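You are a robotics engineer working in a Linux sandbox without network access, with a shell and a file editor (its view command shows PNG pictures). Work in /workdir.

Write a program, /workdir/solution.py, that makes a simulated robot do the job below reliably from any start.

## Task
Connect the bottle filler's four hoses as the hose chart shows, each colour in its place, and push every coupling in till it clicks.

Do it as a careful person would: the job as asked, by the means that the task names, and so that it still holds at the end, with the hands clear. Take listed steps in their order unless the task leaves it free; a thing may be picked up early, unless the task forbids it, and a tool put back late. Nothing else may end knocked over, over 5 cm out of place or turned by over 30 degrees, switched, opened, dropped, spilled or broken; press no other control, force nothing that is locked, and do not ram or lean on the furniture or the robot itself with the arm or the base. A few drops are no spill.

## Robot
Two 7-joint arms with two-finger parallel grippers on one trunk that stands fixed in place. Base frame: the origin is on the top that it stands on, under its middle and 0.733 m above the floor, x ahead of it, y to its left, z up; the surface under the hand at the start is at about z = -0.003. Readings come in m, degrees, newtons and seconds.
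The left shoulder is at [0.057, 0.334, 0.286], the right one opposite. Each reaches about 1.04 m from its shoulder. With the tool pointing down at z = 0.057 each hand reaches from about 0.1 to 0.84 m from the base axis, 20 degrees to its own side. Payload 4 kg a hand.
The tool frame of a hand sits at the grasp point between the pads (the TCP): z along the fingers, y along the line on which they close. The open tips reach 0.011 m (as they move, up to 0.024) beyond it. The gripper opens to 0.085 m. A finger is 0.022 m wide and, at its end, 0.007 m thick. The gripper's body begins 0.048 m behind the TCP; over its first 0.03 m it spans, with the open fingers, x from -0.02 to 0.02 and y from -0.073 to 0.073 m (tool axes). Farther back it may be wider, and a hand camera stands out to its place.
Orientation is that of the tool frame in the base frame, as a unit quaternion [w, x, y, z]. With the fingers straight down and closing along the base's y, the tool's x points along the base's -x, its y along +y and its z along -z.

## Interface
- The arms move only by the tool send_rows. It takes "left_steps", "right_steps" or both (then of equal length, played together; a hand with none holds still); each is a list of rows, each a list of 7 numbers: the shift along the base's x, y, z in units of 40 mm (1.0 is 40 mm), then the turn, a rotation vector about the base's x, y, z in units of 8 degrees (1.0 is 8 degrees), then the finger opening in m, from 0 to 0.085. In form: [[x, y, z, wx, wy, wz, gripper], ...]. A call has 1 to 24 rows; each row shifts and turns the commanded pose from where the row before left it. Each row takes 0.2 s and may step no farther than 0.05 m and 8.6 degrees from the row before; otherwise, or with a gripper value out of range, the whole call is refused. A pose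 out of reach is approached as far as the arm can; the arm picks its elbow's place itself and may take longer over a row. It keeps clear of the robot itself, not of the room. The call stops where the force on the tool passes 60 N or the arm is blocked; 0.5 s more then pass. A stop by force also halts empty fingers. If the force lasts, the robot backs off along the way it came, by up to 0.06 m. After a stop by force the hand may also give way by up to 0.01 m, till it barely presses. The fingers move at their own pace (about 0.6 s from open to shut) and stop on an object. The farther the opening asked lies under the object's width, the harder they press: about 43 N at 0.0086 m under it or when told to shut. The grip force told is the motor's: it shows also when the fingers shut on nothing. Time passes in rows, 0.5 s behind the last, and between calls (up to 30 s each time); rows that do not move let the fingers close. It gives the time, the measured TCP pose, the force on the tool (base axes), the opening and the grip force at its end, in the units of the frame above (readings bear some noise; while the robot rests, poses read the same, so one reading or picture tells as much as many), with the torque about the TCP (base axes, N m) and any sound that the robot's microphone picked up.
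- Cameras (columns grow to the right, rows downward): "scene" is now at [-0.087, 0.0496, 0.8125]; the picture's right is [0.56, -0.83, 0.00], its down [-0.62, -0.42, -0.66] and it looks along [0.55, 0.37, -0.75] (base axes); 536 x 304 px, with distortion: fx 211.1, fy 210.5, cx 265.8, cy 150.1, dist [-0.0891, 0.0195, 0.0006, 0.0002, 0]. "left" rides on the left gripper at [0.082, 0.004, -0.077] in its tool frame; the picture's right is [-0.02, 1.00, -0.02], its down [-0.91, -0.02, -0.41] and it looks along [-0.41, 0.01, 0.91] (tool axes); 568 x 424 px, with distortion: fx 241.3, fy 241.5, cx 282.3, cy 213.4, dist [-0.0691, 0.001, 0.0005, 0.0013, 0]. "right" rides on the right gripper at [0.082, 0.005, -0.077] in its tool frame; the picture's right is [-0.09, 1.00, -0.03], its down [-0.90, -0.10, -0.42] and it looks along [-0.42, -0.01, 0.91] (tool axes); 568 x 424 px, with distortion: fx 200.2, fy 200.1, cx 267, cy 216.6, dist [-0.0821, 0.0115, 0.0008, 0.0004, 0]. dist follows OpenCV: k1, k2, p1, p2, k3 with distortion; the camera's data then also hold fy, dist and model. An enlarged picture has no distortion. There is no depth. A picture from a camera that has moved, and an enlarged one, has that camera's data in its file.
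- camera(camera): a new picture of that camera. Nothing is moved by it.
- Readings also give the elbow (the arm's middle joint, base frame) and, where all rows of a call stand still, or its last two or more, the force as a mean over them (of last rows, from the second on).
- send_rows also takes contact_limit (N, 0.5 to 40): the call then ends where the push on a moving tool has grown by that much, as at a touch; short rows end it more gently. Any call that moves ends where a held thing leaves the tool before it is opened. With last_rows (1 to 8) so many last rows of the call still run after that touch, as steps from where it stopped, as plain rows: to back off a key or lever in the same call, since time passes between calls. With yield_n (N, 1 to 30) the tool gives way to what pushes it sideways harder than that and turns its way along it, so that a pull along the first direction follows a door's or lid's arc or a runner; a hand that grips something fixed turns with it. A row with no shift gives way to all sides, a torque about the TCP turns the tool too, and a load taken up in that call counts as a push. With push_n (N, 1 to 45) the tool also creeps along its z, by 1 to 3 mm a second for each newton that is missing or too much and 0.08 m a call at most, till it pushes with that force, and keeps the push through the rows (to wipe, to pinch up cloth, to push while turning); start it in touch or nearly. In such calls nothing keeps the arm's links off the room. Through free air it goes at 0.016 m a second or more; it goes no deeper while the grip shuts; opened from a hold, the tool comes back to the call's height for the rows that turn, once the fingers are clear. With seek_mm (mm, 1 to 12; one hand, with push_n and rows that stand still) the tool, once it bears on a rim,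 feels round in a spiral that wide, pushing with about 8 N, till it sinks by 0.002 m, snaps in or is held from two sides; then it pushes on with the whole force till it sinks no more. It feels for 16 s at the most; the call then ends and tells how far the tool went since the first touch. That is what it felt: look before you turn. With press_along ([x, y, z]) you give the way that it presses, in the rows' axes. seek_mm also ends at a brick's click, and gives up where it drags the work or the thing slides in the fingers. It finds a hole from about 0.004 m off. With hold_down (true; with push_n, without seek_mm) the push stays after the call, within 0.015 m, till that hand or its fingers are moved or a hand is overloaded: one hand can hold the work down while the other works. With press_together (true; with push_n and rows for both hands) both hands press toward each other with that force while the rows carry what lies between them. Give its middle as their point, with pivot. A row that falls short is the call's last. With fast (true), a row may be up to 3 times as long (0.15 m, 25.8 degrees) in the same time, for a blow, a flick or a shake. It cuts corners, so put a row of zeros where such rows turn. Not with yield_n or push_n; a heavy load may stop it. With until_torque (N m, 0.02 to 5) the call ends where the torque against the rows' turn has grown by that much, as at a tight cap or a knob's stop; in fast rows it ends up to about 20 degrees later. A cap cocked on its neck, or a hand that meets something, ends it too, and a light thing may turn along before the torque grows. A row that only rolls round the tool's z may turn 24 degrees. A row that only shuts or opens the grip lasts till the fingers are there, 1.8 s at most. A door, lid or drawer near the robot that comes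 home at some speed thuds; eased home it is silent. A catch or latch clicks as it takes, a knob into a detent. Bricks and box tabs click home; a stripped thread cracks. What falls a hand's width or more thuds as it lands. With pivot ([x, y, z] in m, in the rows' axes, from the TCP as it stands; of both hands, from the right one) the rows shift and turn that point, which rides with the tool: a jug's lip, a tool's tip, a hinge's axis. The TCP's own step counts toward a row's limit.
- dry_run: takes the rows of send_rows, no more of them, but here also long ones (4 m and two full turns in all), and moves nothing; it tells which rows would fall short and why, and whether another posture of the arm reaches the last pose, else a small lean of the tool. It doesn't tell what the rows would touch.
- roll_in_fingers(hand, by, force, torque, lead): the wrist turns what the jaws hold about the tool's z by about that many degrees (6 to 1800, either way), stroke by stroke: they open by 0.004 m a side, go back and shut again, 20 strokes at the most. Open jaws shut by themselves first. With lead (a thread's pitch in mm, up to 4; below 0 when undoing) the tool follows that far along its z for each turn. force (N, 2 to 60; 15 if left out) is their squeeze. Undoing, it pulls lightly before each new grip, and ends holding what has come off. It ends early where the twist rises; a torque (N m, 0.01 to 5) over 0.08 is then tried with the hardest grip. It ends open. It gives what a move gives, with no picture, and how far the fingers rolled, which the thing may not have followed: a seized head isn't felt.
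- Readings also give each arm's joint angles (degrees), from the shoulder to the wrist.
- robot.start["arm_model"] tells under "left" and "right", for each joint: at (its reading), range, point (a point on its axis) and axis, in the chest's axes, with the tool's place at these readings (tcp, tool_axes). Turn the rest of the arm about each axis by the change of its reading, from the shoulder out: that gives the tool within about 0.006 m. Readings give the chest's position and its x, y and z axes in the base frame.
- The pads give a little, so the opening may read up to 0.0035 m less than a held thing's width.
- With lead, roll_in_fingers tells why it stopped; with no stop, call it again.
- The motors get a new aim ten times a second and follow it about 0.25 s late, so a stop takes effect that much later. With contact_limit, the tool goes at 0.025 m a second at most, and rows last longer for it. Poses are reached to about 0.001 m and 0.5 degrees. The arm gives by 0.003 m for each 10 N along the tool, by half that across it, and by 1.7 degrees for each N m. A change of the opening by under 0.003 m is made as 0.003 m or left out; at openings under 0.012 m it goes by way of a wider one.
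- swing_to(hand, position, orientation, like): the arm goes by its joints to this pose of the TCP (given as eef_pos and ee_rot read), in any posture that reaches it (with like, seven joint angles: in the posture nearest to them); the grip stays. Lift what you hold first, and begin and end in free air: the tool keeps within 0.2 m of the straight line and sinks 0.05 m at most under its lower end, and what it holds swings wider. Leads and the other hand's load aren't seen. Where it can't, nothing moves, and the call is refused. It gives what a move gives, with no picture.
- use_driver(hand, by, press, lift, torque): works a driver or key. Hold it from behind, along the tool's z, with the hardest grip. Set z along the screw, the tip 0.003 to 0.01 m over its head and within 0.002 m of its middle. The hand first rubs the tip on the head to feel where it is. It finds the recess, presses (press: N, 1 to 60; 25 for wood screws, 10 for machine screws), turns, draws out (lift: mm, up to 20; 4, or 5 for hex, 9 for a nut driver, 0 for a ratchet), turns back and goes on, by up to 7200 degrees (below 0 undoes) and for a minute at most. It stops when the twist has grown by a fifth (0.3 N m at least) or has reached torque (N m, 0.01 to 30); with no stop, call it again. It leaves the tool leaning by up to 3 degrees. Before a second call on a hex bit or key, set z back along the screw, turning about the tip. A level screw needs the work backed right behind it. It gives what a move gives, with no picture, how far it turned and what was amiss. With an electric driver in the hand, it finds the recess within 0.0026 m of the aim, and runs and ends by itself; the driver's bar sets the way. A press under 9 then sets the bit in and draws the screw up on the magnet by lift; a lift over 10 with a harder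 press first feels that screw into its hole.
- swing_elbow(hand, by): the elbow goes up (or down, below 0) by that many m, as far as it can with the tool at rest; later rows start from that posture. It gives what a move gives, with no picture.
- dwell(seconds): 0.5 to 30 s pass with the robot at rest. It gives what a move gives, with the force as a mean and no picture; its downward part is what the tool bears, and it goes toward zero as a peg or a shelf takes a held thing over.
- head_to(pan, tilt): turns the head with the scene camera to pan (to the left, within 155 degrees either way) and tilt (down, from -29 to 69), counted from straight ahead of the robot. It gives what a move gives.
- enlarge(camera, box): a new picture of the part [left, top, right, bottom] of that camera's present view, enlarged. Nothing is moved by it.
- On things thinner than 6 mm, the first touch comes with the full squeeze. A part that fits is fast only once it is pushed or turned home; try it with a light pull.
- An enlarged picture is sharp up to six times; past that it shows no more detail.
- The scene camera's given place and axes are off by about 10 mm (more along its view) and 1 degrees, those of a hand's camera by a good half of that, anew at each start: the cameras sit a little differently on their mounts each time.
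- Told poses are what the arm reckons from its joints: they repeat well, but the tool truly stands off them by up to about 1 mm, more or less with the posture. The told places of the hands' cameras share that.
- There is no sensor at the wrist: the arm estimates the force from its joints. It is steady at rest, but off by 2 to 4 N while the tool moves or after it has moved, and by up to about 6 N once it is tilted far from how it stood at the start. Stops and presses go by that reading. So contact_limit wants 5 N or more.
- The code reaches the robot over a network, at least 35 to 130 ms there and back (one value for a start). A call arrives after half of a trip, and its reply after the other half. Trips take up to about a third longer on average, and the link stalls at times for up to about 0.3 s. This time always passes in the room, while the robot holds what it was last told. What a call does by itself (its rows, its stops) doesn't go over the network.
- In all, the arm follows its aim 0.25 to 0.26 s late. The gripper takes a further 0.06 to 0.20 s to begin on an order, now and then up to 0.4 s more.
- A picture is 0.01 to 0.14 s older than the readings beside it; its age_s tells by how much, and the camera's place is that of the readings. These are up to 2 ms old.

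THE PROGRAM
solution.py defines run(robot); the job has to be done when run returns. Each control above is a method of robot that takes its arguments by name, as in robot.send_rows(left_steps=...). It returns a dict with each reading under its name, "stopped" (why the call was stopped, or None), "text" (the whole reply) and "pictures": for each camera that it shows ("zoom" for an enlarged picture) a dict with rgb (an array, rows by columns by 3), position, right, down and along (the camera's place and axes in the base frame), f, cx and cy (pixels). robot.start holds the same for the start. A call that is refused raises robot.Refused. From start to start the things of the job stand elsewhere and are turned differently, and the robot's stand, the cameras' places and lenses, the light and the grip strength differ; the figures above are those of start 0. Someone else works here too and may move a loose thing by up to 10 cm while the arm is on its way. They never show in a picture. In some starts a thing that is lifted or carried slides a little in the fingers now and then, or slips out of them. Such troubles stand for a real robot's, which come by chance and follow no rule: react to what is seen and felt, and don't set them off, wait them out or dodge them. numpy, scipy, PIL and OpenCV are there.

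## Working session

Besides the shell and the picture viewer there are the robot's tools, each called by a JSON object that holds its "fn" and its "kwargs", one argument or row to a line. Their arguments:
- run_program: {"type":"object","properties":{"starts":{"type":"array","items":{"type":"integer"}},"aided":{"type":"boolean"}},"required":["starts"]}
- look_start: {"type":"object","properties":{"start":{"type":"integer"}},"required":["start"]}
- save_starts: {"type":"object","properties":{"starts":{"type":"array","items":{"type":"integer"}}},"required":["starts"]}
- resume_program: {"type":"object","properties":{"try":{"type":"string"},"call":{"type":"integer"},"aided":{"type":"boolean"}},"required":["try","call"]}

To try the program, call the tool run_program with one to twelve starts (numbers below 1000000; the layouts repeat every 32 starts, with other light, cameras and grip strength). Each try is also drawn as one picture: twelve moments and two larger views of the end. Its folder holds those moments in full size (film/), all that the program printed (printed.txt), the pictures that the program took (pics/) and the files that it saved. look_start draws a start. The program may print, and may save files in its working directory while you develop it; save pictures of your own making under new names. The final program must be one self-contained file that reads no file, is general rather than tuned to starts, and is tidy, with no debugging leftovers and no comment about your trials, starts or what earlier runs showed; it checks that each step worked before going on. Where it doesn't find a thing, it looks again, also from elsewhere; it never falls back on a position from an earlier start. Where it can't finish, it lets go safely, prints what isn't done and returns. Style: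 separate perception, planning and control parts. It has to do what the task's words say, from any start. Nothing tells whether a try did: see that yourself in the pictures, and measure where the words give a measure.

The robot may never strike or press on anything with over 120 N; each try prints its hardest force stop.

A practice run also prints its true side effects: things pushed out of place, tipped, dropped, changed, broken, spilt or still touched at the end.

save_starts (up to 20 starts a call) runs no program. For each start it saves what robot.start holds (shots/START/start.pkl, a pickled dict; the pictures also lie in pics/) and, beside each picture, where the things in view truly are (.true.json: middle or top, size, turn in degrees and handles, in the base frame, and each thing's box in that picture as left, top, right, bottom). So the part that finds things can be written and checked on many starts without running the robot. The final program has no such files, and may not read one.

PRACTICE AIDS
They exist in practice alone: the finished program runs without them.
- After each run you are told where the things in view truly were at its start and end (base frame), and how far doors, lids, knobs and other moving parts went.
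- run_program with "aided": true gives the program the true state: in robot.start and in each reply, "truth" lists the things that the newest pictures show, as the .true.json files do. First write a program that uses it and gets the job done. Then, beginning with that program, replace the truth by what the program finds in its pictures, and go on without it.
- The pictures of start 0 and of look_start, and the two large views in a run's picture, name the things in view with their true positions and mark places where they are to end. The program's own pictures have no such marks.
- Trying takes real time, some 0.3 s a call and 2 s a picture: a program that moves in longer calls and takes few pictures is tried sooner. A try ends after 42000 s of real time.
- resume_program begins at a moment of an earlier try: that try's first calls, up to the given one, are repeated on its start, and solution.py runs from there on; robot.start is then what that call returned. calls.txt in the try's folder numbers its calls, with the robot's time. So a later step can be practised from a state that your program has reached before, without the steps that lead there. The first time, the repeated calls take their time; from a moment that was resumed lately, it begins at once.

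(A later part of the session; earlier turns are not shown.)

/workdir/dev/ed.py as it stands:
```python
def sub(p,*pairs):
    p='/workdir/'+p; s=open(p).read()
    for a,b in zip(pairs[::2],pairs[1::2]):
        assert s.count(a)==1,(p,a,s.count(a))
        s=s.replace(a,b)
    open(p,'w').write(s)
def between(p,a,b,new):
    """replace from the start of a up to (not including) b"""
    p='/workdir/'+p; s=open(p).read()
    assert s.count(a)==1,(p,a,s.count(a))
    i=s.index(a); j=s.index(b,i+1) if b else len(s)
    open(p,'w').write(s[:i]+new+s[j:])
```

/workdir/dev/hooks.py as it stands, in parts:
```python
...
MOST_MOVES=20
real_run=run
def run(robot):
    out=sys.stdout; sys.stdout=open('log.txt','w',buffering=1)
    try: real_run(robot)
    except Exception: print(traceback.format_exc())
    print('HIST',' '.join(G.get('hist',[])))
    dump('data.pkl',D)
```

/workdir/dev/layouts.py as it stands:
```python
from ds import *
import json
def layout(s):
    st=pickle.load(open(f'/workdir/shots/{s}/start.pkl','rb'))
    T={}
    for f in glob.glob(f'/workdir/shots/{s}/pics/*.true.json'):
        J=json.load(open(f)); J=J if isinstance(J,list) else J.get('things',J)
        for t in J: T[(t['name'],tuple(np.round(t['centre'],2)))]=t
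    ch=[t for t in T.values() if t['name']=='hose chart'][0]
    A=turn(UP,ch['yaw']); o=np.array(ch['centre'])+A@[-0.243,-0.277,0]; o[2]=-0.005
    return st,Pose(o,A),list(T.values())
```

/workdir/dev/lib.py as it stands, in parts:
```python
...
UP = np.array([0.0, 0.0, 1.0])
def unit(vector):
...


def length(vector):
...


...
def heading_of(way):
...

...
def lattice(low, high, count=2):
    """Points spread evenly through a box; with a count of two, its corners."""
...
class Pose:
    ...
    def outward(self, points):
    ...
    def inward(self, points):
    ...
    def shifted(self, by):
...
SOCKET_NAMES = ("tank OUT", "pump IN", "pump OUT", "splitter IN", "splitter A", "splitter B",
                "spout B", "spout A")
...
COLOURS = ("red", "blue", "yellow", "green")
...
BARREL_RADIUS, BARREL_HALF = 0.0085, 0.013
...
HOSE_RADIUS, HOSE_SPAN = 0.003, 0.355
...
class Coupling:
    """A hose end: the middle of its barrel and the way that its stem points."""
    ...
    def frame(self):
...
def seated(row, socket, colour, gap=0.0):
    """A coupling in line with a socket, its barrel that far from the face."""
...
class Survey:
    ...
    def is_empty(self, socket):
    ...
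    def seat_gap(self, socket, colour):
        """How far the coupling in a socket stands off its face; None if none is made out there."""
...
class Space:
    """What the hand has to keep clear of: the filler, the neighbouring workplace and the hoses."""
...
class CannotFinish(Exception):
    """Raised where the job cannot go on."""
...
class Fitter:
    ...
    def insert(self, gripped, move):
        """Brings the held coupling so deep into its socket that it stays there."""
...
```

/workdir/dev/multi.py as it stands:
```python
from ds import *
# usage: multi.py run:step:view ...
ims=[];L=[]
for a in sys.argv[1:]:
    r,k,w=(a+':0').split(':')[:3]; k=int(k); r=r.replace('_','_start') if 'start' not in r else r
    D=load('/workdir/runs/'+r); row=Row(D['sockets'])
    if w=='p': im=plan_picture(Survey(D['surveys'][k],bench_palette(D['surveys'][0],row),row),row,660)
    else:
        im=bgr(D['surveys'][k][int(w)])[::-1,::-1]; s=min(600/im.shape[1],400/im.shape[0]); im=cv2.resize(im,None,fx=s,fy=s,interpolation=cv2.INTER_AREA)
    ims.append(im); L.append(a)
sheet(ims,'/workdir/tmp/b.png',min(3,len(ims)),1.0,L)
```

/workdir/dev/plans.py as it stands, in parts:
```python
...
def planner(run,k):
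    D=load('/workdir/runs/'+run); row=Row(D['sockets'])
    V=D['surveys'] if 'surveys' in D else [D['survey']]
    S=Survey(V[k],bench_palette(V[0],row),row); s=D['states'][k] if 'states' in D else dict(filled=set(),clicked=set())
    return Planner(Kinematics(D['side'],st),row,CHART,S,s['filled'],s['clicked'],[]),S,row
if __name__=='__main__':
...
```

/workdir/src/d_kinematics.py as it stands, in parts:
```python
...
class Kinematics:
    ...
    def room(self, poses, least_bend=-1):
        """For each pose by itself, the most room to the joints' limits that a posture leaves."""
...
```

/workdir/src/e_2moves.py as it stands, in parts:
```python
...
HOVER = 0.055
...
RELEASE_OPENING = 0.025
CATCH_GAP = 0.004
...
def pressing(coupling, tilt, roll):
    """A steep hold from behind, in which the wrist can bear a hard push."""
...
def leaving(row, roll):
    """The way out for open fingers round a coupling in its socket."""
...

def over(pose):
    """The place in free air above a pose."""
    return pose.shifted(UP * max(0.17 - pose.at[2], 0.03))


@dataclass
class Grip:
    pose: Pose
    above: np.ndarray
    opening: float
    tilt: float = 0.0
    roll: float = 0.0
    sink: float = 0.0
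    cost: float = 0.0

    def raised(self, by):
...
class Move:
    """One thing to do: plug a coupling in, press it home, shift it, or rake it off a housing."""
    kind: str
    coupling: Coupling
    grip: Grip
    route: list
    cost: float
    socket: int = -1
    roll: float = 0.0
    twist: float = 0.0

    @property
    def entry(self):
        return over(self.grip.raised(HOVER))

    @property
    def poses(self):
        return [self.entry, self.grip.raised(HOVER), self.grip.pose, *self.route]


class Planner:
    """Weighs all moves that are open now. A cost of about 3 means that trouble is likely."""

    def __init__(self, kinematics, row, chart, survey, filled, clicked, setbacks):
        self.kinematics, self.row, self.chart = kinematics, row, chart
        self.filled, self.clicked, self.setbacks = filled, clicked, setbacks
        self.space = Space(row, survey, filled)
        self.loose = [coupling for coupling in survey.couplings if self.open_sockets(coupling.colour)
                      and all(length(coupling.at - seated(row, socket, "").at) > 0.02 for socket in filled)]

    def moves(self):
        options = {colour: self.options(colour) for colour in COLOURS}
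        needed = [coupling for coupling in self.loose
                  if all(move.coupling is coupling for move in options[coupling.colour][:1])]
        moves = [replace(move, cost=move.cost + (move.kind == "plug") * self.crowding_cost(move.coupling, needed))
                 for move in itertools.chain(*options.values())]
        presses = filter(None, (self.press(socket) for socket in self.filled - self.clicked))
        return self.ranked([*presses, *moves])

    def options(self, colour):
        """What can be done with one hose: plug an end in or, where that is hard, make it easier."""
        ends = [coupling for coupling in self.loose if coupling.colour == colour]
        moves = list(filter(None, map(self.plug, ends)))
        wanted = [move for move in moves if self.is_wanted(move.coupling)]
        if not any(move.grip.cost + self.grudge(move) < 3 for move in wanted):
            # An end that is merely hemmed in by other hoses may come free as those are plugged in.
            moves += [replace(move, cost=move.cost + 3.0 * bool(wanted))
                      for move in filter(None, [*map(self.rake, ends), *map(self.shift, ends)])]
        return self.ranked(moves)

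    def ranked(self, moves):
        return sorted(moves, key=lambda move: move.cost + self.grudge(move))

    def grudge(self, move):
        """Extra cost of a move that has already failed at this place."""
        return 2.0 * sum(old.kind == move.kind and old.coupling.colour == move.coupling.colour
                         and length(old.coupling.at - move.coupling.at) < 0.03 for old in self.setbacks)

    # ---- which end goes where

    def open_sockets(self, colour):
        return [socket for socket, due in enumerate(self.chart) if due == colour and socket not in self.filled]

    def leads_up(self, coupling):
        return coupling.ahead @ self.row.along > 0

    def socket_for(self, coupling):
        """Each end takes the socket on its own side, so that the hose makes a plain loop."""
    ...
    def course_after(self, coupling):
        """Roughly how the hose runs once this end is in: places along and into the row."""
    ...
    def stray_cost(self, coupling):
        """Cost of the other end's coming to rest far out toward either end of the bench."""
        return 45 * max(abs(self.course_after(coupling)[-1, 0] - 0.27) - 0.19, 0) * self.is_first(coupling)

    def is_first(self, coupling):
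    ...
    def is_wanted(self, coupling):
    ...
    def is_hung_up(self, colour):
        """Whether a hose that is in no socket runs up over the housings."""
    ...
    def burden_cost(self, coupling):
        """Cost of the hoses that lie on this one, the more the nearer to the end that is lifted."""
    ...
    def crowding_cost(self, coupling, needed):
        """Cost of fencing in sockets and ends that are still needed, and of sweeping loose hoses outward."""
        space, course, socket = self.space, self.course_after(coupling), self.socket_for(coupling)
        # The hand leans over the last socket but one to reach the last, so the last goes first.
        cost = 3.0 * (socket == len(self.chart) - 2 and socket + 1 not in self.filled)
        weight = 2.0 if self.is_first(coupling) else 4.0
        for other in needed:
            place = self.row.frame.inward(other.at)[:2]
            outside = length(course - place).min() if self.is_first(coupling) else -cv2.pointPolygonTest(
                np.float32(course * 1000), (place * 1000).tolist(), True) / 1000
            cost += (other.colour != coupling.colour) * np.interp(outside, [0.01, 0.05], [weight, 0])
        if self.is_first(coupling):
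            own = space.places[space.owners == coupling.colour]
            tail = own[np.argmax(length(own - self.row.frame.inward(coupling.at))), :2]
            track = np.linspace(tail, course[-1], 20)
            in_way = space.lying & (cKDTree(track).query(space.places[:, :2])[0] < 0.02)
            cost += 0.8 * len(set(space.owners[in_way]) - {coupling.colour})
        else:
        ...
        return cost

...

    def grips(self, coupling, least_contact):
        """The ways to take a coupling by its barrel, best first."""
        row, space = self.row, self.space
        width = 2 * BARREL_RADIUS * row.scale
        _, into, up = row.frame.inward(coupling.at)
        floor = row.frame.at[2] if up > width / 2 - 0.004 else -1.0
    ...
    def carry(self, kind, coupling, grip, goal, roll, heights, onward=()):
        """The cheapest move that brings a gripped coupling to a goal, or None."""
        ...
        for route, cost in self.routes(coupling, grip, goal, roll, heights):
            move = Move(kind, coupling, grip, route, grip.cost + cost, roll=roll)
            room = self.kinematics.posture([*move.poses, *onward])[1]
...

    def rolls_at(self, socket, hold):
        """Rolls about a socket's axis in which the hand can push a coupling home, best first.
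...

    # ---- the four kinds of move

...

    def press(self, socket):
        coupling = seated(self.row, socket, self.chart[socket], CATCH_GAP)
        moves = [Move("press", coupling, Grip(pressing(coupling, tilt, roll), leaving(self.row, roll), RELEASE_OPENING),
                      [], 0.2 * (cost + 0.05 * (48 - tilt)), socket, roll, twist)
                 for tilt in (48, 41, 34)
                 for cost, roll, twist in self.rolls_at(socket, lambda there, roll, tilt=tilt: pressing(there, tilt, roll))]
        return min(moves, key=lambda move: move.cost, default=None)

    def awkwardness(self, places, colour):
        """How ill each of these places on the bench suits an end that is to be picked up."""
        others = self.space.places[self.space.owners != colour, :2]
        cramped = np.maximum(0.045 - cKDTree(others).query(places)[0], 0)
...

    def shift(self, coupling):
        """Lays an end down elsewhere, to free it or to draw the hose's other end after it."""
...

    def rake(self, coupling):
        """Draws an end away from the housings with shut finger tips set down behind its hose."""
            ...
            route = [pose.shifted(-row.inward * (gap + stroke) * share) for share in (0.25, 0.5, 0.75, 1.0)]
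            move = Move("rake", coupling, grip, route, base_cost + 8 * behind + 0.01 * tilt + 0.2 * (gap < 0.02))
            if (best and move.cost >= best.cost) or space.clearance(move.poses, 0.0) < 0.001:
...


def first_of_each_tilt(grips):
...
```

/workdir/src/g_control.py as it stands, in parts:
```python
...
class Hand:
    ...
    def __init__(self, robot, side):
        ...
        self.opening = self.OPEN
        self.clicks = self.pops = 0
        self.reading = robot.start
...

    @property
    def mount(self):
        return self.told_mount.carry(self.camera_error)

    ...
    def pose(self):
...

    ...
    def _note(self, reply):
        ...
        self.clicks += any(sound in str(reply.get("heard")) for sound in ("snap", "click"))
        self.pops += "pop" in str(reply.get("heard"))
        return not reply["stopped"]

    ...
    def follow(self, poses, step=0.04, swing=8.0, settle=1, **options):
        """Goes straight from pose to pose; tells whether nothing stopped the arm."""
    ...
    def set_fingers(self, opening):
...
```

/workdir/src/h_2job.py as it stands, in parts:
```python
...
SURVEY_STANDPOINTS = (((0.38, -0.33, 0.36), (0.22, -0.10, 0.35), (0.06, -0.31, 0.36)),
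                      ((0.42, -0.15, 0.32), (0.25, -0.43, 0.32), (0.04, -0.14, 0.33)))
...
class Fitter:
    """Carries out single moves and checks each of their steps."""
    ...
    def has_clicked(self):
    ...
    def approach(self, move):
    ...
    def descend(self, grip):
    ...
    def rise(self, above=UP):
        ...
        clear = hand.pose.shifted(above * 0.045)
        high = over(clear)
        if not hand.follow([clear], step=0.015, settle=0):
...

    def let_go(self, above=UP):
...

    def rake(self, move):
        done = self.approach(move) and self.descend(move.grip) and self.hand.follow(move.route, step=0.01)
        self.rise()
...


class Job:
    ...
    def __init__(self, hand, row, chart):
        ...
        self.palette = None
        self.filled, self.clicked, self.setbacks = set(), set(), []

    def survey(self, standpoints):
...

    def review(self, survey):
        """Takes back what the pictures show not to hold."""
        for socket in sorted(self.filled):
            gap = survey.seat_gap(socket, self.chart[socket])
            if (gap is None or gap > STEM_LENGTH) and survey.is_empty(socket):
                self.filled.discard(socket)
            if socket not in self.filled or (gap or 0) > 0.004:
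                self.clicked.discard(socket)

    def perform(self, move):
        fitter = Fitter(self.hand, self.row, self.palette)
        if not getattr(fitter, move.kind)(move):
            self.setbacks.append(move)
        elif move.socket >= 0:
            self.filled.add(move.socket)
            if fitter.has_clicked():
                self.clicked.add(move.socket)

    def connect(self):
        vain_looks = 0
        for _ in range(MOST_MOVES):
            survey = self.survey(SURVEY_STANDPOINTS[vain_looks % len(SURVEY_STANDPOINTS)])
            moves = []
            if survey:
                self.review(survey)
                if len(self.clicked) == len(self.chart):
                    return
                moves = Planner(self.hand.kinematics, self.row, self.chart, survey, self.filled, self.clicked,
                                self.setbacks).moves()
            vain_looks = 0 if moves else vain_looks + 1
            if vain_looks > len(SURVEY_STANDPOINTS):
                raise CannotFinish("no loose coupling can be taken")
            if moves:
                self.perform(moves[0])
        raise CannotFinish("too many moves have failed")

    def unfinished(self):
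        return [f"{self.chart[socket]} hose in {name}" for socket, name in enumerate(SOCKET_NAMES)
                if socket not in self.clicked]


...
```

```bash
cd /workdir/dev && ls ../runs | grep -e ^014 -e ^015 | tr '\n' ' '; cat > ../tmp/t.py <<'EOF'
import sys; sys.path.insert(0,'/workdir/dev')
from layouts import *
for s in range(32):
    st,F,T=layout(s)
    out=[]
    for col in COLOURS:
        P=sorted({tuple(np.rint(F.inward(t['centre'])*100).astype(int).tolist()) for t in T if 'coupling' in t['name'] and col in t['name']})
        out.append(col[0]+' '+' '.join(f"{p[0]},{p[1]}"+(f",{p[2]}" if p[2] not in (0,1,2) else '') for p in P))
    print(s,np.round(F.at[:2],2),'%.0f'%heading_of(F.axes[:,0]),' | '.join(out))
print({t['name'] for t in T})
EOF
python3 ../tmp/t.py
```

```text
014_start161 014_start162 014_start179 014_start189 015_start163 015_start165 015_start167 015_start169 015_start171 015_start175 015_start177 015_start178 015_start183 015_start184 015_start188 015_start190 0 [0.27 0.19] 0 r 6,-22 42,-25 | b 9,-15 45,-16 | y 25,-4 | g -4,-10 32,-7
1 [0.31 0.18] 3 r -7,-16 28,-23 | b 9,-21 45,-22 | y 21,-14 57,-15 | g 3,-1 38,-6
2 [0.28 0.01] -5 r 7,-22 42,-28 | b -5,-17 30,-16 | y 14,-7 48,-19 | g 7,-5 42,-3
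3 [0.3  0.09] 5 r 3,-15 37,-27 | b 1,-25 37,-25 | y 18,-13 54,-11 | g 8,-6 44,-5
4 [0.31 0.07] 1 r 3,-15 36,-25 | b -3,-24 31,-22 | y 13,-10 48,-5 | g 0,-6 35,-12
5 [0.29 0.09] 2 r -2,-16 32,-25 | b 13,-18 49,-18 | y 21,-4 55,-15 | g 1,-8 35,-3
6 [0.3  0.15] -5 r 0,-24 35,-19 | b -2,-17 33,-7 | y 21,-6 56,-16 | g 7,-20 41,-8
7 [0.34 0.11] -1 r -5,-23 30,-26 | b 0,-22 36,-20 | y 17,-3 53,-2 | g -6,-12 30,-14
8 [0.3 0.1] 0 r -6,-10 23,-27 | b 16,-16 52,-20 | y 4,-13 39,-17 | g 8,-7 44,-9
9 [0.25 0.11] -7 r 0,-27 33,-16 | b 8,-21 43,-19 | y 18,-11 52,-14 | g 5,-9 40,-2
10 [0.37 0.12] -6 r -8,-23 28,-25 | b 2,-13 33,-16 | y 3,-20 38,-30 | g 10,-11 46,-11
11 [0.29 0.08] 4 r 7,-22 42,-17 | b -4,-12 30,0 | y 17,-10 53,-7 | g 4,-18 38,-13
12 [0.29 0.1 ] -2 r -6,-26 30,-22 | b 14,-14 49,-23 | y 23,-4 58,-11 | g 6,-6 41,-12
13 [0.28 0.13] -1 r 8,-25 44,-26 | b -6,-15 29,-15 | y 19,-4 54,-15 | g -2,-4 32,-13
14 [0.29 0.13] 3 r -7,-19 29,-18 | b 2,-22 37,-25 | y 14,-13 48,-5 | g -2,-8 33,-14
15 [0.27 0.1 ] -4 r 0,-24 35,-26 | b 9,-17 44,-20 | y 5,0 40,-8 | g 7,-12 41,-3
16 [0.29 0.03] 0 r 4,-30 38,-22 | b 16,-14 50,-28 | y 5,-24 39,-15 | g 4,-10 40,-8
17 [0.25 0.19] 1 r -6,-23 30,-21 | b -2,-7 34,-8 | y 21,-1 52,-15 | g 8,-10 43,-3
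18 [0.31 0.01] 0 r -9,-28 25,-17 | b 0,-14 34,-25 | y -1,-8 34,-4 | g 7,-3 42,-9
19 [0.28 0.11] 1 r 7,-22 43,-21 | b 1,-17 37,-21 | y -3,-14 33,-10 | g 25,12,7 28,-18
20 [0.29 0.03] -4 r 1,-9 34,-3 | b -1,-11 32,-23 | y 3,-18 36,-6 | g 13,-7 47,-13
21 [0.31 0.07] -6 r -2,-19 32,-9 | b 8,-22 43,-20 | y 2,-6 37,-3 | g 11,-5 47,-7
22 [ 0.36 -0.02] -4 r 6,-24 42,-21 | b -3,-13 32,-19 | y 1,-27 33,-13 | g 6,-11 41,-10
23 [0.33 0.12] 0 r -6,-28 30,-23 | b 0,-10 35,-16 | y 1,-9 36,-1 | g 10,-3 45,-9
24 [0.29 0.09] 5 r -1,-24 34,-19 | b 5,-18 41,-18 | y 15,-13 50,-15 | g 14,-6 49,-1
25 [0.3 0.1] 2 r 5,-28 39,-28 | b -3,-10 33,-12 | y 23,-1 56,-13 | g 7,-11 42,-19
26 [0.31 0.1 ] -5 r -4,-15 31,-24 | b -1,-10 33,-22 | y 13,-3 49,-6 | g 3,-8 38,-8
27 [0.34 0.04] -4 r -3,-22 32,-30 | b 10,-17 44,-27 | y 9,-10 44,-19 | g 15,-3 51,-7
28 [0.28 0.09] 2 r 5,-23 40,-21 | b 9,-16 44,-16 | y 25,-8 59,-1 | g 2,-11 36,-11
29 [0.28 0.37] 6 r -1,-10 31,-23 | b 9,-18 44,-24 | y 2,-2 35,-15 | g 5,-16 41,-10
30 [0.33 0.04] 3 r 4,-24 39,-22 | b 4,-15 40,-18 | y 16,-5 51,-8 | g 8,-9 41,1
31 [0.31 0.07] 1 r -1,-21 35,-25 | b 9,-16 42,-29 | y 23,-9 59,-6 | g 1,-12 36,-16
{'green hose coupling', 'green hose', 'blue hose', 'red hose coupling', 'hose chart', 'yellow hose', 'blue hose coupling', 'yellow hose coupling', 'red hose'}
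```

```bash
cd /workdir && cat > tmp/e.py <<'EOF'
import sys; sys.path.insert(0,'/workdir/dev')
from ed import *
M='src/e_2moves.py'; J='src/h_2job.py'
between(M,'def over(pose):','@dataclass\nclass Grip','')
s=open('/workdir/src/d_kinematics.py').read().rstrip('\n')+'''

    def over(self, pose):
        """The place in free air above a pose; nearer to the shoulder where the arm would be stretched."""
        high = pose.shifted(UP * max(0.17 - pose.at[2], 0.03))
        poses = [high.shifted(back * unit((self.shoulder - pose.at) * [1, 1, 0])) for back in (0.0, 0.02, 0.04, 0.07)]
        return poses[np.argmax(np.minimum(self.room(poses), 14))]


'''
open('/workdir/src/d_kinematics.py','w').write(s)
between(M,'''    @property
    def entry(self):''','''    @property
    def poses''','')
sub(M,'''    coupling: Coupling
    grip: Grip
''','''    coupling: Coupling
    entry: Pose
    grip: Grip
''','plug a coupling in, press it home, shift it, or rake it off a housing."""','plug a coupling in, press it home, shift it, drag it by its hose or rake it out."""',
'move = Move(kind, coupling, grip, route, grip.cost + cost, roll=roll)','move = self.move(kind, coupling, grip, route, grip.cost + cost, roll=roll)',
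'move = Move("rake", coupling','move = self.move("rake", coupling',
'''    def ranked(self, moves):''','''    def move(self, kind, coupling, grip, route, cost, **seating):
        return Move(kind, coupling, self.kinematics.over(grip.raised(HOVER)), grip, route, cost, **seating)

    def ranked(self, moves):''',
'''    def __init__(self, kinematics, row, chart, survey, filled, clicked, setbacks):
        self.kinematics, self.row, self.chart = kinematics, row, chart
        self.filled, self.clicked, self.setbacks = filled, clicked, setbacks
        self.space = Space(row, survey, filled)
''','''    def __init__(self, kinematics, row, chart, survey, progress):
        self.kinematics, self.row, self.chart = kinematics, row, chart
        self.progress, self.filled = progress, progress.filled
        self.space = Space(row, survey, self.filled)
''','> 0.02 for socket in filled)]','> 0.02 for socket in self.filled)]',
'self.filled - self.clicked','self.filled - self.progress.clicked',
'''class Planner:''','''@dataclass
class Progress:
    """The sockets that hold a coupling, those where it has clicked, all moves made and the failed ones."""
    filled: set
    clicked: set
    moves: list
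    setbacks: list


class Planner:''',
'''        cost = 3.0 * (socket == len(self.chart) - 2 and socket + 1 not in self.filled)
''','''        cost = 3.0 * (socket == len(self.chart) - 2 and socket + 1 not in self.filled)
        # The free ends of the near hoses swing out in front of the far sockets, so the near ones go first.
        near = set(range(len(self.chart) // 2))
        cost += 1.2 * len(near - self.filled) * (socket not in near)
''',
'''        return 45 * max(abs(self.course_after(coupling)[-1, 0] - 0.27) - 0.19, 0) * self.is_first(coupling)''',
'''        return 45 * max(abs(self.course_after(coupling)[-1, 0] - 0.26) - 0.2, 0) * self.is_first(coupling)''',
'[*map(self.rake, ends), *map(self.shift, ends)]','[plan(end) for plan in (self.rake, self.shift, self.drag) for end in ends]',
'the four kinds of move','the kinds of move')
between(M,'    def grudge(','    # ---- which end','''    def grudge(self, move):
        """Extra cost of a move that has failed at this place, or that has been made before without gain."""
        def alike(old):
            return old.kind == move.kind and old.coupling.colour == move.coupling.colour

        failures = sum(length(old.coupling.at - move.coupling.at) < 0.03 for old in filter(alike, self.progress.setbacks))
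        return 2.0 * failures + 1.2 * (move.socket < 0) * sum(map(alike, self.progress.moves))

''')
between(M,'    def press(self','    def awkwardness(','''    def press(self, socket):
        coupling = seated(self.row, socket, self.chart[socket], CATCH_GAP)
        ways = [(cost + 0.05 * (48 - tilt), tilt, roll, twist) for tilt in (48, 41, 34)
                for cost, roll, twist in self.rolls_at(socket, lambda there, roll, tilt=tilt: pressing(there, tilt, roll))]
        if not ways:
            return None
        _, tilt, roll, twist = min(ways)
        grip = Grip(pressing(coupling, tilt, roll), leaving(self.row, roll), RELEASE_OPENING, tilt, roll)
        return self.move("press", coupling, grip, [], 0.0, socket=socket, roll=roll, twist=twist)

''')
sub(M,'''    def grips(self, coupling, least_contact):
        """The ways to take a coupling by its barrel, best first."""
        row, space = self.row, self.space
        width = 2 * BARREL_RADIUS * row.scale
''','''    def grips(self, coupling, least_contact, radius=BARREL_RADIUS):
        """The ways to take a coupling by its barrel, or a piece of hose of that radius, best first."""
        row, space = self.row, self.space
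        width = 2 * radius * row.scale
''')
between(M,'    def shift(self','    def rake(self','''    def resting_places(self, coupling):
        """Where to lay an end down, to free it or to draw the hose's other end after it; with their costs."""
        row, space = self.row, self.space
        here = row.frame.inward(coupling.at)[:2]
        if self.is_first(coupling):
            goals = lattice([-0.06, -0.26], [0.54, -0.08], 13)
            own = space.places[space.owners == coupling.colour, :2]
            tail = own[np.argmax(length(own - here))]
            ways, drawn = unit(goals - tail), length(goals - tail) - HOSE_SPAN
            hung_up = self.is_hung_up(coupling.colour)
            costs = 60 * np.maximum(0.05 * hung_up - drawn, 0) + 10 * (ways @ unit(here - tail) < 0.3)
            if hung_up or not self.is_wanted(coupling):
                costs += 0.6 * self.awkwardness(tail + ways * np.maximum(drawn, 0)[:, None], coupling.colour)
        else:
            # From its socket, a hose rests in an arc that turns by half as much again as its chord.
            anchor = next(socket for socket in self.filled if self.chart[socket] == coupling.colour)
            angles = np.radians(np.arange(36, 72, 5)) * np.sign(self.socket_for(coupling) - anchor)
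            chords, ways = (np.column_stack([np.sin(turns), -np.cos(turns)]) for turns in (angles, 1.5 * angles))
            goals = row.frame.inward(row.sockets[anchor])[:2] + chords * 0.365 * (1 - 0.15 * angles[:, None] ** 2)
            costs = np.zeros(len(goals))
        travel = length(goals - here)
        costs += 4 * travel + self.awkwardness(goals, coupling.colour) * (1.0 if self.is_wanted(coupling) else 0.4)
        return [(Coupling(coupling.colour, row.frame.outward([*goals[index], 0.018]), row.frame.axes[:, :2] @ ways[index]),
                 0.4 * costs[index] + 0.5 * self.burden_cost(coupling))
                for index in [index for index in np.argsort(costs) if travel[index] > 0.04][:3]]

    def shift(self, coupling):
        """Lays an end down elsewhere."""
        grips = first_of_each_tilt(self.grips(coupling, 0.006))
        for (goal, cost), grip in itertools.product(self.resting_places(coupling), grips):
            move = self.carry("shift", coupling, grip, goal, grip.roll, (0.028, 0.06))
            if move:
                return replace(move, cost=move.cost + cost + 1.2)
        return None

    def drag(self, coupling):
        """Draws an end elsewhere by a piece of its hose that lies in the open."""
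        space, moves = self.space, []
        own = space.points[(space.owners == coupling.colour) & space.lying]
        places = self.resting_places(coupling)
        for behind in (0.06, 0.09, 0.12, 0.15):
            piece = own[np.abs(length(own - coupling.at) - behind) < 0.015]
            if len(piece) < 6 or not 0.02 < length(np.ptp(piece, axis=0)) < 0.06:
                continue
            at, way = piece.mean(0), np.linalg.svd((piece - piece.mean(0)) * [1, 1, 0])[2][0]
            handle = Coupling(coupling.colour, at, way * np.sign(way @ (coupling.at - at)))
            grips = first_of_each_tilt(self.grips(handle, 0.008, HOSE_RADIUS))
            for (goal, cost), grip in itertools.product(places, grips):
                goal = replace(goal, at=goal.at - behind * goal.ahead)
                move = self.carry("drag", handle, grip, goal, grip.roll, (0.02, 0.05))
                if move:
                    moves.append(replace(move, coupling=coupling, cost=move.cost + cost + 1.5 + 8 * behind))
                    break
        return min(moves, key=lambda move: move.cost, default=None)

''')
sub(J,'''        self.filled, self.clicked, self.setbacks = set(), set(), []
''','''        self.progress = Progress(set(), set(), [], [])
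''','''    def rake(self, move):
''','''    def drag(self, move):
        hand = self.hand
        held = self.approach(move) and self.descend(move.grip) and hand.set_fingers(0.0) and hand.width > 0.0015
        drawn = held and hand.follow(move.route, step=0.012, swing=6.0)
        self.let_go()
        return drawn

    def rake(self, move):
''')
between(J,'    def review(','def run(robot)','''    def review(self, survey):
        """Puts right what is noted of each socket where the pictures show otherwise."""
        progress = self.progress
        for socket, colour in enumerate(self.chart):
            tries = sum(move.socket == socket for move in progress.moves)
            if not tries:
                continue
            gap = survey.seat_gap(socket, colour)
            if gap is not None and gap < 2 * CATCH_GAP:
                progress.filled.add(socket)
                # A coupling that sits flush after being pressed is home, even if its click went unheard.
                if gap < CATCH_GAP / 2 and any(move.socket == socket for move in progress.setbacks if move.kind == "press"):
                    progress.clicked.add(socket)
            elif survey.is_empty(socket):
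                progress.filled.discard(socket)
                progress.clicked.discard(socket)

    def perform(self, move):
        fitter, progress = Fitter(self.hand, self.row, self.palette), self.progress
        progress.moves.append(move)
        if not getattr(fitter, move.kind)(move):
            progress.setbacks.append(move)
        elif move.socket >= 0:
            progress.filled.add(move.socket)
            if fitter.has_clicked():
                progress.clicked.add(move.socket)

    def connect(self):
        vain_looks = 0
        while vain_looks <= len(SURVEY_STANDPOINTS):
            survey = self.survey(SURVEY_STANDPOINTS[vain_looks % len(SURVEY_STANDPOINTS)])
            vain_looks += 1
            if survey is None:
                continue
            self.review(survey)
            if not self.unfinished():
                return
            if len(self.progress.moves) >= MOST_MOVES:
                raise CannotFinish("too many moves have failed")
            for move in Planner(self.hand.kinematics, self.row, self.chart, survey, self.progress).moves()[:1]:
                self.perform(move)
                vain_looks = 0
        raise CannotFinish("no loose coupling can be taken")

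    def unfinished(self):
        return [f"{self.chart[socket]} hose in {name}" for socket, name in enumerate(SOCKET_NAMES)
                if socket not in self.progress.clicked]


''')
sub(J,'high = over(clear)','high = hand.kinematics.over(clear)')
sub('src/g_control.py','self.clicks = self.pops = 0','self.clicks = 0','''        self.pops += "pop" in str(reply.get("heard"))
''','''        self.clicks -= "pop" in str(reply.get("heard"))
''')
import re
for f in ('dev/hooks.py',):
    s=open('/workdir/'+f).read(); s=re.sub(r'\bJ\.(filled|clicked|setbacks)',r'J.progress.\1',s); open('/workdir/'+f,'w').write(s)
sub('dev/plans.py',"s['filled'],s['clicked'],[])","Progress(s['filled'],s['clicked'],[],[]))")
EOF
python3 tmp/e.py && ./build.sh dev/hooks.py && cd dev && python3 plans.py 017_start1 9 | cut -c1-330;  python3 plans.py '017_start[567]' 0 1 2| cut -c1-330; grep -v -e '^   ' ../runs/017_start5/log.txt | cut -c1-200 | head -24
```

```text
1810 solution.py
rt1 9 0.7s plug green(38,-12)>6 c5.8 g0.6 t25 r0/-18 | plug yellow(27,-22)>4 c7.8 g0.2 t17 r0/0
rt5 0 4.5s plug blue(14,-19)>2 c1.7 g0.2 t25 r7/0 | shift green(1,-9)>-1 c2.4 g0.0 t25 r0/0[  0 -12] | rake green(35,-4)>-1 c2.9 g0.0 t0.0 r0.0/0.0 | drag green(1,-9)>-1 c3.2 g0.0 t25 r0/0 | drag green(35,-4)>-1 c4.4 g0.2 t17 r0/0
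rt5 1 4.1s plug blue(39,-24)>3 c0.0 g0.0 t25 r0/0 | plug red(-2,-17)>0 c1.5 g0.0 t25 r0/0 | rake green(35,-4)>-1 c2.9 g0.0 t0.0 r0.0/0.0 | shift green(1,-9)>-1 c3.3 g0.0 t25 r0/0[  0 -12] | drag green(1,-9)>-1 c4.1 g0.0 t25 r0/0
rt5 2 4.0s plug red(-2,-17)>0 c1.5 g0.0 t25 r0/0 | shift yellow(55,-16)>-1 c2.2 g0.1 t32 r0/0[ 48 -25] | rake green(35,-4)>-1 c2.4 g0.0 t0.0 r0.0/0.0 | drag yellow(55,-16)>-1 c2.9 g0.0 t25 r0/0 | shift green(1,-9)>-1 c3.3 g0.0 t25 r0/0[  0 -12]
rt6 0 2.1s plug red(-0,-24)>0 c1.5 g0.0 t25 r0/0 | plug blue(-2,-17)>2 c3.9 g0.0 t25 r0/0 | plug green(41,-8)>6 c10.2 g0.0 t25 r0/0 | plug blue(33,-7)>3 c10.7 g3.8 t25 r7/0 | plug yellow(56,-16)>7 c11.7 g0.1 t32 r0/-12
rt6 1 2.3s plug red(20,-28)>1 c0.3 g0.0 t25 r0/0 | plug blue(-2,-17)>2 c6.3 g0.0 t25 r0/0 | plug green(41,-8)>6 c9.0 g0.0 t25 r0/0 | plug blue(33,-7)>3 c9.5 g4.3 t25 r7/0 | plug yellow(56,-16)>7 c9.7 g0.1 t32 r0/-12
rt6 2 2.0s plug blue(-2,-17)>2 c6.9 g0.2 t17 r0/0 | plug green(41,-8)>6 c7.0 g0.0 t25 r0/0 | plug yellow(56,-16)>7 c8.5 g0.1 t32 r0/-12 | plug blue(32,-7)>3 c9.8 g4.2 t32 r0/0 | plug yellow(21,-6)>4 c12.6 g0.5 t25 r-7/0
rt7 0 4.6s rake yellow(52,-3)>-1 c1.5 g0.0 t0.0 r0.0/0.0 | shift blue(36,-21)>-1 c2.0 g0.0 t25 r0/0[ 48 -14] | shift yellow(17,-5)>-1 c2.4 g0.9 t8 r-21/-21[ 10 -21] | drag blue(36,-21)>-1 c2.7 g0.0 t25 r0/0 | rake yellow(17,-5)>-1 c3.2 g0.0 t0.0 r0.0/0.0
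rt7 1 4.8s shift blue(49,-14)>-1 c2.2 g0.0 t25 r0/0[ 48 -19] | rake yellow(52,-3)>-1 c2.3 g0.0 t0.0 r0.0/0.0 | shift yellow(17,-5)>-1 c2.4 g0.9 t8 r-21/-21[  5 -19] | drag blue(49,-14)>-1 c3.0 g0.0 t25 r0/0 | rake yellow(17,-5)>-1 c3.2 g0.0 t0.0 r0.0/0.0
rt7 2 5.9s shift yellow(18,-5)>-1 c1.8 g0.4 t25 r-14/-14[ 5 -9] | drag yellow(52,-11)>-1 c2.1 g0.0 t25 r0/0 | shift blue(49,-14)>-1 c2.2 g0.0 t25 r0/0[ 48 -19] | drag yellow(18,-5)>-1 c2.7 g0.5 t17 r-7/-7 | drag blue(49,-14)>-1 c3.0 g0.0 t25 r0/0
right rrbbyggy scale 0.892 [ 0.2914  0.0965 -0.0072] yaw 2.4
S0 t79 r(-2,-17,1)h165p0 r(32,-26,1)h-15p0 b(49,-19,1)h1p-1 b(14,-19,1)h-178p-1 y(55,-16,1)h-18p-0 y(22,-4,1)h161p-1 g(1,-8,1)h179p0 g(35,-4,1)h19p1 | gaps 
  plan plug blue(14,-19,1)>2 c1.7 g0.2 t25 r7/0 | shift green(1,-9,1)>-1 c2.4 g0.0 t25 r0/0 | rake green(35,-4,1)>-1 c2.9 g0.0 t0.0 r0.0/0.0 | plug yellow(55,-16,1)>7 c4.5 g0.1 t32 r0/-18
  => ok [2] [2]
S1 t141 r(-2,-17,1)h165p0 r(32,-26,1)h-15p0 b(39,-24,1)h-20p-0 y(55,-16,1)h-18p-0 g(1,-8,1)h179p0 g(35,-4,1)h19p1 | gaps 2:-
  plan plug blue(39,-24,1)>3 c0.0 g0.0 t25 r0/0 | plug red(-2,-17,1)>0 c1.5 g0.0 t25 r0/0 | rake green(35,-4,1)>-1 c3.1 g0.0 t0.0 r0.0/0.0 | shift green(1,-9,1)>-1 c3.3 g0.0 t25 r0/0
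  => ok [2, 3] [2, 3]
S2 t213 r(-2,-17,1)h165p0 r(32,-26,1)h-14p-0 y(55,-16,1)h-18p-0 g(1,-8,1)h179p0 g(35,-4,1)h20p0 | gaps 2:- 3:-0.1
  plan plug red(-2,-17,1)>0 c1.5 g0.0 t25 r0/0 | rake green(35,-4,1)>-1 c2.4 g0.0 t0.0 r0.0/0.0 | shift yellow(55,-16,1)>-1 c2.5 g0.1 t32 r0/0 | shift green(1,-9,1)>-1 c3.3 g0.0 t25 r0/0
  => ok [0, 2, 3] [0, 2, 3]
S3 t288 r(20,-28,1)h-34p0 y(55,-16,1)h-18p0 g(35,-4,1)h19p0 g(1,-8,1)h178p0 | gaps 0:-0.6 2:- 3:-0.2
  plan plug red(20,-28,1)>1 c0.0 g0.0 t25 r0/0 | rake green(35,-4,1)>-1 c2.5 g0.0 t0.0 r0.0/0.0 | shift yellow(55,-16,1)>-1 c2.5 g0.1 t32 r0/0 | shift green(1,-8,1)>-1 c7.4 g1.6 t32 r0/0
  => ok [0, 1, 2, 3] [0, 2, 3]
S4 t370 y(55,-16,1)h-18p-0 g(35,-4,1)h18p0 g(1,-8,1)h179p0 | gaps 0:-0.4 1:0.8? 2:- 3:0.0
  plan press red(11,-2,5)>1 c0.0 g0.0 t48 r0/0.0 | rake green(35,-4,1)>-1 c2.4 g0.0 t0.0 r0.0/0.0 | plug yellow(55,-16,1)>7 c4.0 g0.1 t32 r0/-18 | shift green(1,-8,1)>-1 c6.5 g1.1 t32 r-7/-7
  => ok [0, 1, 2, 3] [0, 1, 2, 3]
S5 t413 y(55,-16,1)h-18p0 y(22,-4,1)h163p-0 g(35,-4,1)h19p0 g(1,-8,1)h179p0 | gaps 0:-0.0 1:0.5 2:- 3:0.2
  plan shift yellow(55,-16,1)>-1 c2.3 g0.1 t32 r0/0 | rake green(35,-4,1)>-1 c2.5 g0.0 t0.0 r0.0/0.0 | rake yellow(22,-4,1)>-1 c5.3 g0.0 t0.0 r0.0/0.0 | shift green(1,-9,1)>-1 c6.6 g1.1 t32 r-7/-7
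  => ok [0, 1, 2, 3] [0, 1, 2, 3]
S6 t461 y(49,-24,1)h-37p-0 y(21,-3,1)h143p1 g(35,-4,1)h19p0 g(1,-8,1)h179p0 | gaps 0:-0.4 1:0.2 2:- 3:-0.0
  plan rake green(35,-4,1)>-1 c2.5 g0.0 t0.0 r0.0/0.0 | plug yellow(49,-24,1)>7 c3.5 g0.0 t25 r0/-18 | shift green(1,-8,1)>-1 c6.8 g1.1 t32 r0/0
  => ok [0, 1, 2, 3] [0, 1, 2, 3]
S7 t502 y(21,-5,1)h135p-0 y(50,-25,1)h-25p-0 g(36,-13,1)h-9p-0 g(1,-8,1)h179p0 | gaps 0:-0.3 1:0.4 2:- 3:0.4
  plan plug yellow(50,-25,1)>7 c3.6 g0.0 t25 r0/-18 | plug green(35,-13,1)>6 c11.6 g0.2 t25 r0/-6 | plug yellow(21,-5,1)>4 c11.7 g1.5 t17 r-14/0
```

```bash
cd /workdir/dev && sed -n '/^S7 /,$p' ../runs/017_start5/log.txt | grep -v -e '   push' -e '   pre' | sed 's/| gaps.*//' | cut -c1-190 | head -60; python3 multi.py 017_5:7 017_5:8 017_5:9 017_5:10 017_5:11 017_5:12
```

```text
S7 t502 y(21,-5,1)h135p-0 y(50,-25,1)h-25p-0 g(36,-13,1)h-9p-0 g(1,-8,1)h179p0 
  plan plug yellow(50,-25,1)>7 c3.6 g0.0 t25 r0/-18 | plug green(35,-13,1)>6 c11.6 g0.2 t25 r0/-6 | plug yellow(21,-5,1)>4 c11.7 g1.5 t17 r-14/0
   close 9 m1.00 d [-0.4 -0.4 -0. ] dp -0 dh -0 true-found [-0.   0.4 -0.1]
   shut 13.7 of 15.2 [1. 1. 0.]
   nose 10 -1.0 w 13.7 true-guess [ 0.8 -0.8 -1.8]
   STOP stopped in row 3 (right hand): it sank and bears again, or is held from two sides; the commanded pose is now the measured one [491 -27  69] [-4.62 -6.74  1.47]
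   seek 16 tcp [ -6.3 -27.7  20.7] F [-5. -7.  1.] true [  0.1 -14.6   1.2] w 13.7
   gap 5.0
   gap 4.1
   shut 14.0 of 15.2 [ 1. -1.  0.]
   STOP stopped in row 5 (right hand): the arm was blocked (hand on something outside); the commanded pose is now the measured one [494 -24  58] [ -5.64 -38.39   1.04]
  => ok [0, 1, 2, 3, 7] [0, 1, 2, 3]
S8 t574 y(23,-10,1)h159p-6 g(1,-8,1)h177p0 
  plan press yellow(50,-2,5)>7 c0.0 g0.2 t48 r-18/0.0 | shift green(1,-8,1)>-1 c7.0 g1.1 t32 r-7/-7 | shift yellow(23,-11,1)>-1 c10.8 g3.4 t25 r14/14 | plug yellow(23,-11,1)>4 c11.4 g3.4 t25
   shut 14.0 of 15.2 [-2. -0.  1.]
   heard snap 591.0
  => ok [0, 1, 2, 3, 7] [0, 1, 2, 3, 7]
S9 t615 y(24,-11,1)h160p-3 g(1,-8,1)h177p0 
  plan shift green(1,-8,1)>-1 c7.1 g1.2 t32 r0/0 | plug yellow(24,-11,1)>4 c11.9 g4.5 t25 r7/0
   close 11 m0.63 d [-0.3  0.2 -0. ] dp 0 dh 0 true-found [ 0.4  0.2 -0.1]
   STOP stopped in row 6 (right hand): the force on the tool changed by as much as was asked; the commanded pose now lies on the row's line, as far along as t [ 21 -80  40] [-1.3  1.   5.8]
   touch short 14.0
  => FAIL [0, 1, 2, 3, 7] [0, 1, 2, 3, 7]
S10 t652 y(24,-11,1)h162p-0 g(1,-8,1)h176p0 
  plan shift green(1,-8,1)>-1 c6.8 g0.9 t32 r0/0 | shift yellow(24,-11,1)>-1 c10.4 g3.0 t17 r14/14 | plug yellow(24,-11,1)>4 c11.6 g3.6 t17 r14/0
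   close 12 m0.76 d [-0.4  0.2 -0. ] dp 0 dh 1 true-found [ 0.6 -0.1  0.1]
   shut 14.0 of 15.2 [-0. -1.  6.]
   touch short 1.1
   STOP stopped in row 5 (right hand): the force on the tool passed its limit at 70 N (the readings are from after the stop); the commanded pose is now the me [  23 -114  161] [ -2.    6.9 -
  => ok [0, 1, 2, 3, 7] [0, 1, 2, 3, 7]
   STOP stopped (right hand): the held thing left the tool; the commanded pose is now the measured one [  79 -113  169] [-1.1 -1.4 -1.7]
   SWING False [   2.   54.  -49.   34. -150.  -96.   63.] [  -2.   64.  -81.   84. -140.  -83.   94.]
S11 t700 y(24,-13,1)h171p-3 g(34,-12,1)h10p0 g(-1,-14,1)h179p0 
  plan shift yellow(24,-13,1)>-1 c9.5 g3.0 t8 r21/21 | shift green(-1,-14,1)>-1 c9.9 g1.4 t25 r0/0 | plug yellow(24,-13,1)>4 c10.7 g3.4 t17 r14/0 | shift green(34,-12,1)>-1 c12.6 g5.0 t25 r0
   close 13 m1.00 d [-0.5 -0.9 -0. ] dp 0 dh -1 true-found [ 0.8  1.2 -1.5]
   touch short 2.1
   STOP stopped in row 1 (right hand): the held thing left the tool; the commanded pose is now the measured one [ 244 -124   36] [-0.19 -0.47  3.35]
   shut 0.0 of 15.2 [-0. -0.  3.]
  => FAIL [0, 1, 2, 3, 7] [0, 1, 2, 3, 7]
S12 t743 y(23,-14,1)h174p-2 g(34,-12,1)h9p0 g(-1,-14,1)h179p0 
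  plan shift green(-1,-14,1)>-1 c9.4 g1.5 t25 r0/0 | plug yellow(23,-14,1)>4 c9.7 g2.4 t17 r14/0 | plug green(34,-12,1)>6 c10.0 g4.7 t25 r-7/-6 | shift green(34,-12,1)>-1 c10.8 g4.7 t25 r-7/
   close 14 m0.87 d [-0.4  0.1 -0. ] dp 0 dh -0 true-found [ 0.3  0.4 -0.6]
   STOP stopped in row 5 (right hand): the force on the tool changed by as much as was asked; the commanded pose now lies on the row's line, as far along as t [   3 -137   42] [-0.5  1.   4.
   touch short 15.1
  => FAIL [0, 1, 2, 3, 7] [0, 1, 2, 3, 7]
S13 t780 y(23,-14,1)h175p-0 g(34,-12,1)h9p0 g(-1,-14,1)h-179p-0 
  plan plug yellow(23,-14,1)>4 c11.2 g4.1 t17 r7/0 | shift yellow(23,-14,1)>-1 c9.5 g2.5 t17 r14/14 | shift green(-1,-14,1)>-1 c9.8 g1.4 t25 r0/0 | shift green(34,-12,1)>-1 c12.5 g4.7 t32 r-
   close 15 m0.92 d [-0.6  0.  -0. ] dp -0 dh -1 true-found [ 1.   0.1 -0.8]
   STOP stopped in row 6 (right hand): the force on the tool changed by as much as was asked; the commanded pose now lies on the row's line, as far along as t [ 244 -134   35] [-0.9 -0.3  2.
   touch short 6.1
  => FAIL [0, 1, 2, 3, 7] [0, 1, 2, 3, 7]
S14 t822 y(24,-14,1)h172p-2 g(34,-12,1)h9p0 g(-1,-14,1)h-180p-0 
  plan plug green(34,-12,1)>6 c10.8 g5.5 t25 r0/-6 | shift green(34,-12,1)>-1 c10.9 g4.8 t32 r-7/-7 | shift yellow(23,-14,1)>-1 c9.0 g2.1 t17 r14/14 | shift green(-1,-14,1)>-1 c9.3 g1.4 t25 
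   close 16 m1.00 d [ 0.5 -0.3 -0. ] dp -0 dh -1 true-found [-0.5  0.7 -0.5]
   STOP stopped in row 6 (right hand): the force on the tool changed by as much as was asked; the commanded pose now lies on the row's line, as far along as t [ 332 -126   32] [-2.1 -1.   1.
   touch short 5.1
  => FAIL [0, 1, 2, 3, 7] [0, 1, 2, 3, 7]
S15 t864 y(24,-14,1)h172p-0 g(34,-12,1)h8p0 g(-1,-14,1)h-180p-0 
  plan shift green(34,-12,1)>-1 c10.7 g4.6 t25 r-7/-7 | shift yellow(23,-14,1)>-1 c9.2 g2.2 t17 r14/14 | shift green(-1,-14,1)>-1 c9.3 g1.4 t25 r0/0 | plug green(34,-12,1)>6 c10.7 g4.8 t17 r
   close 17 m1.00 d [ 0.6 -0.6 -0. ] dp -0 dh 0 true-found [-1.3  0.   0.1]
```

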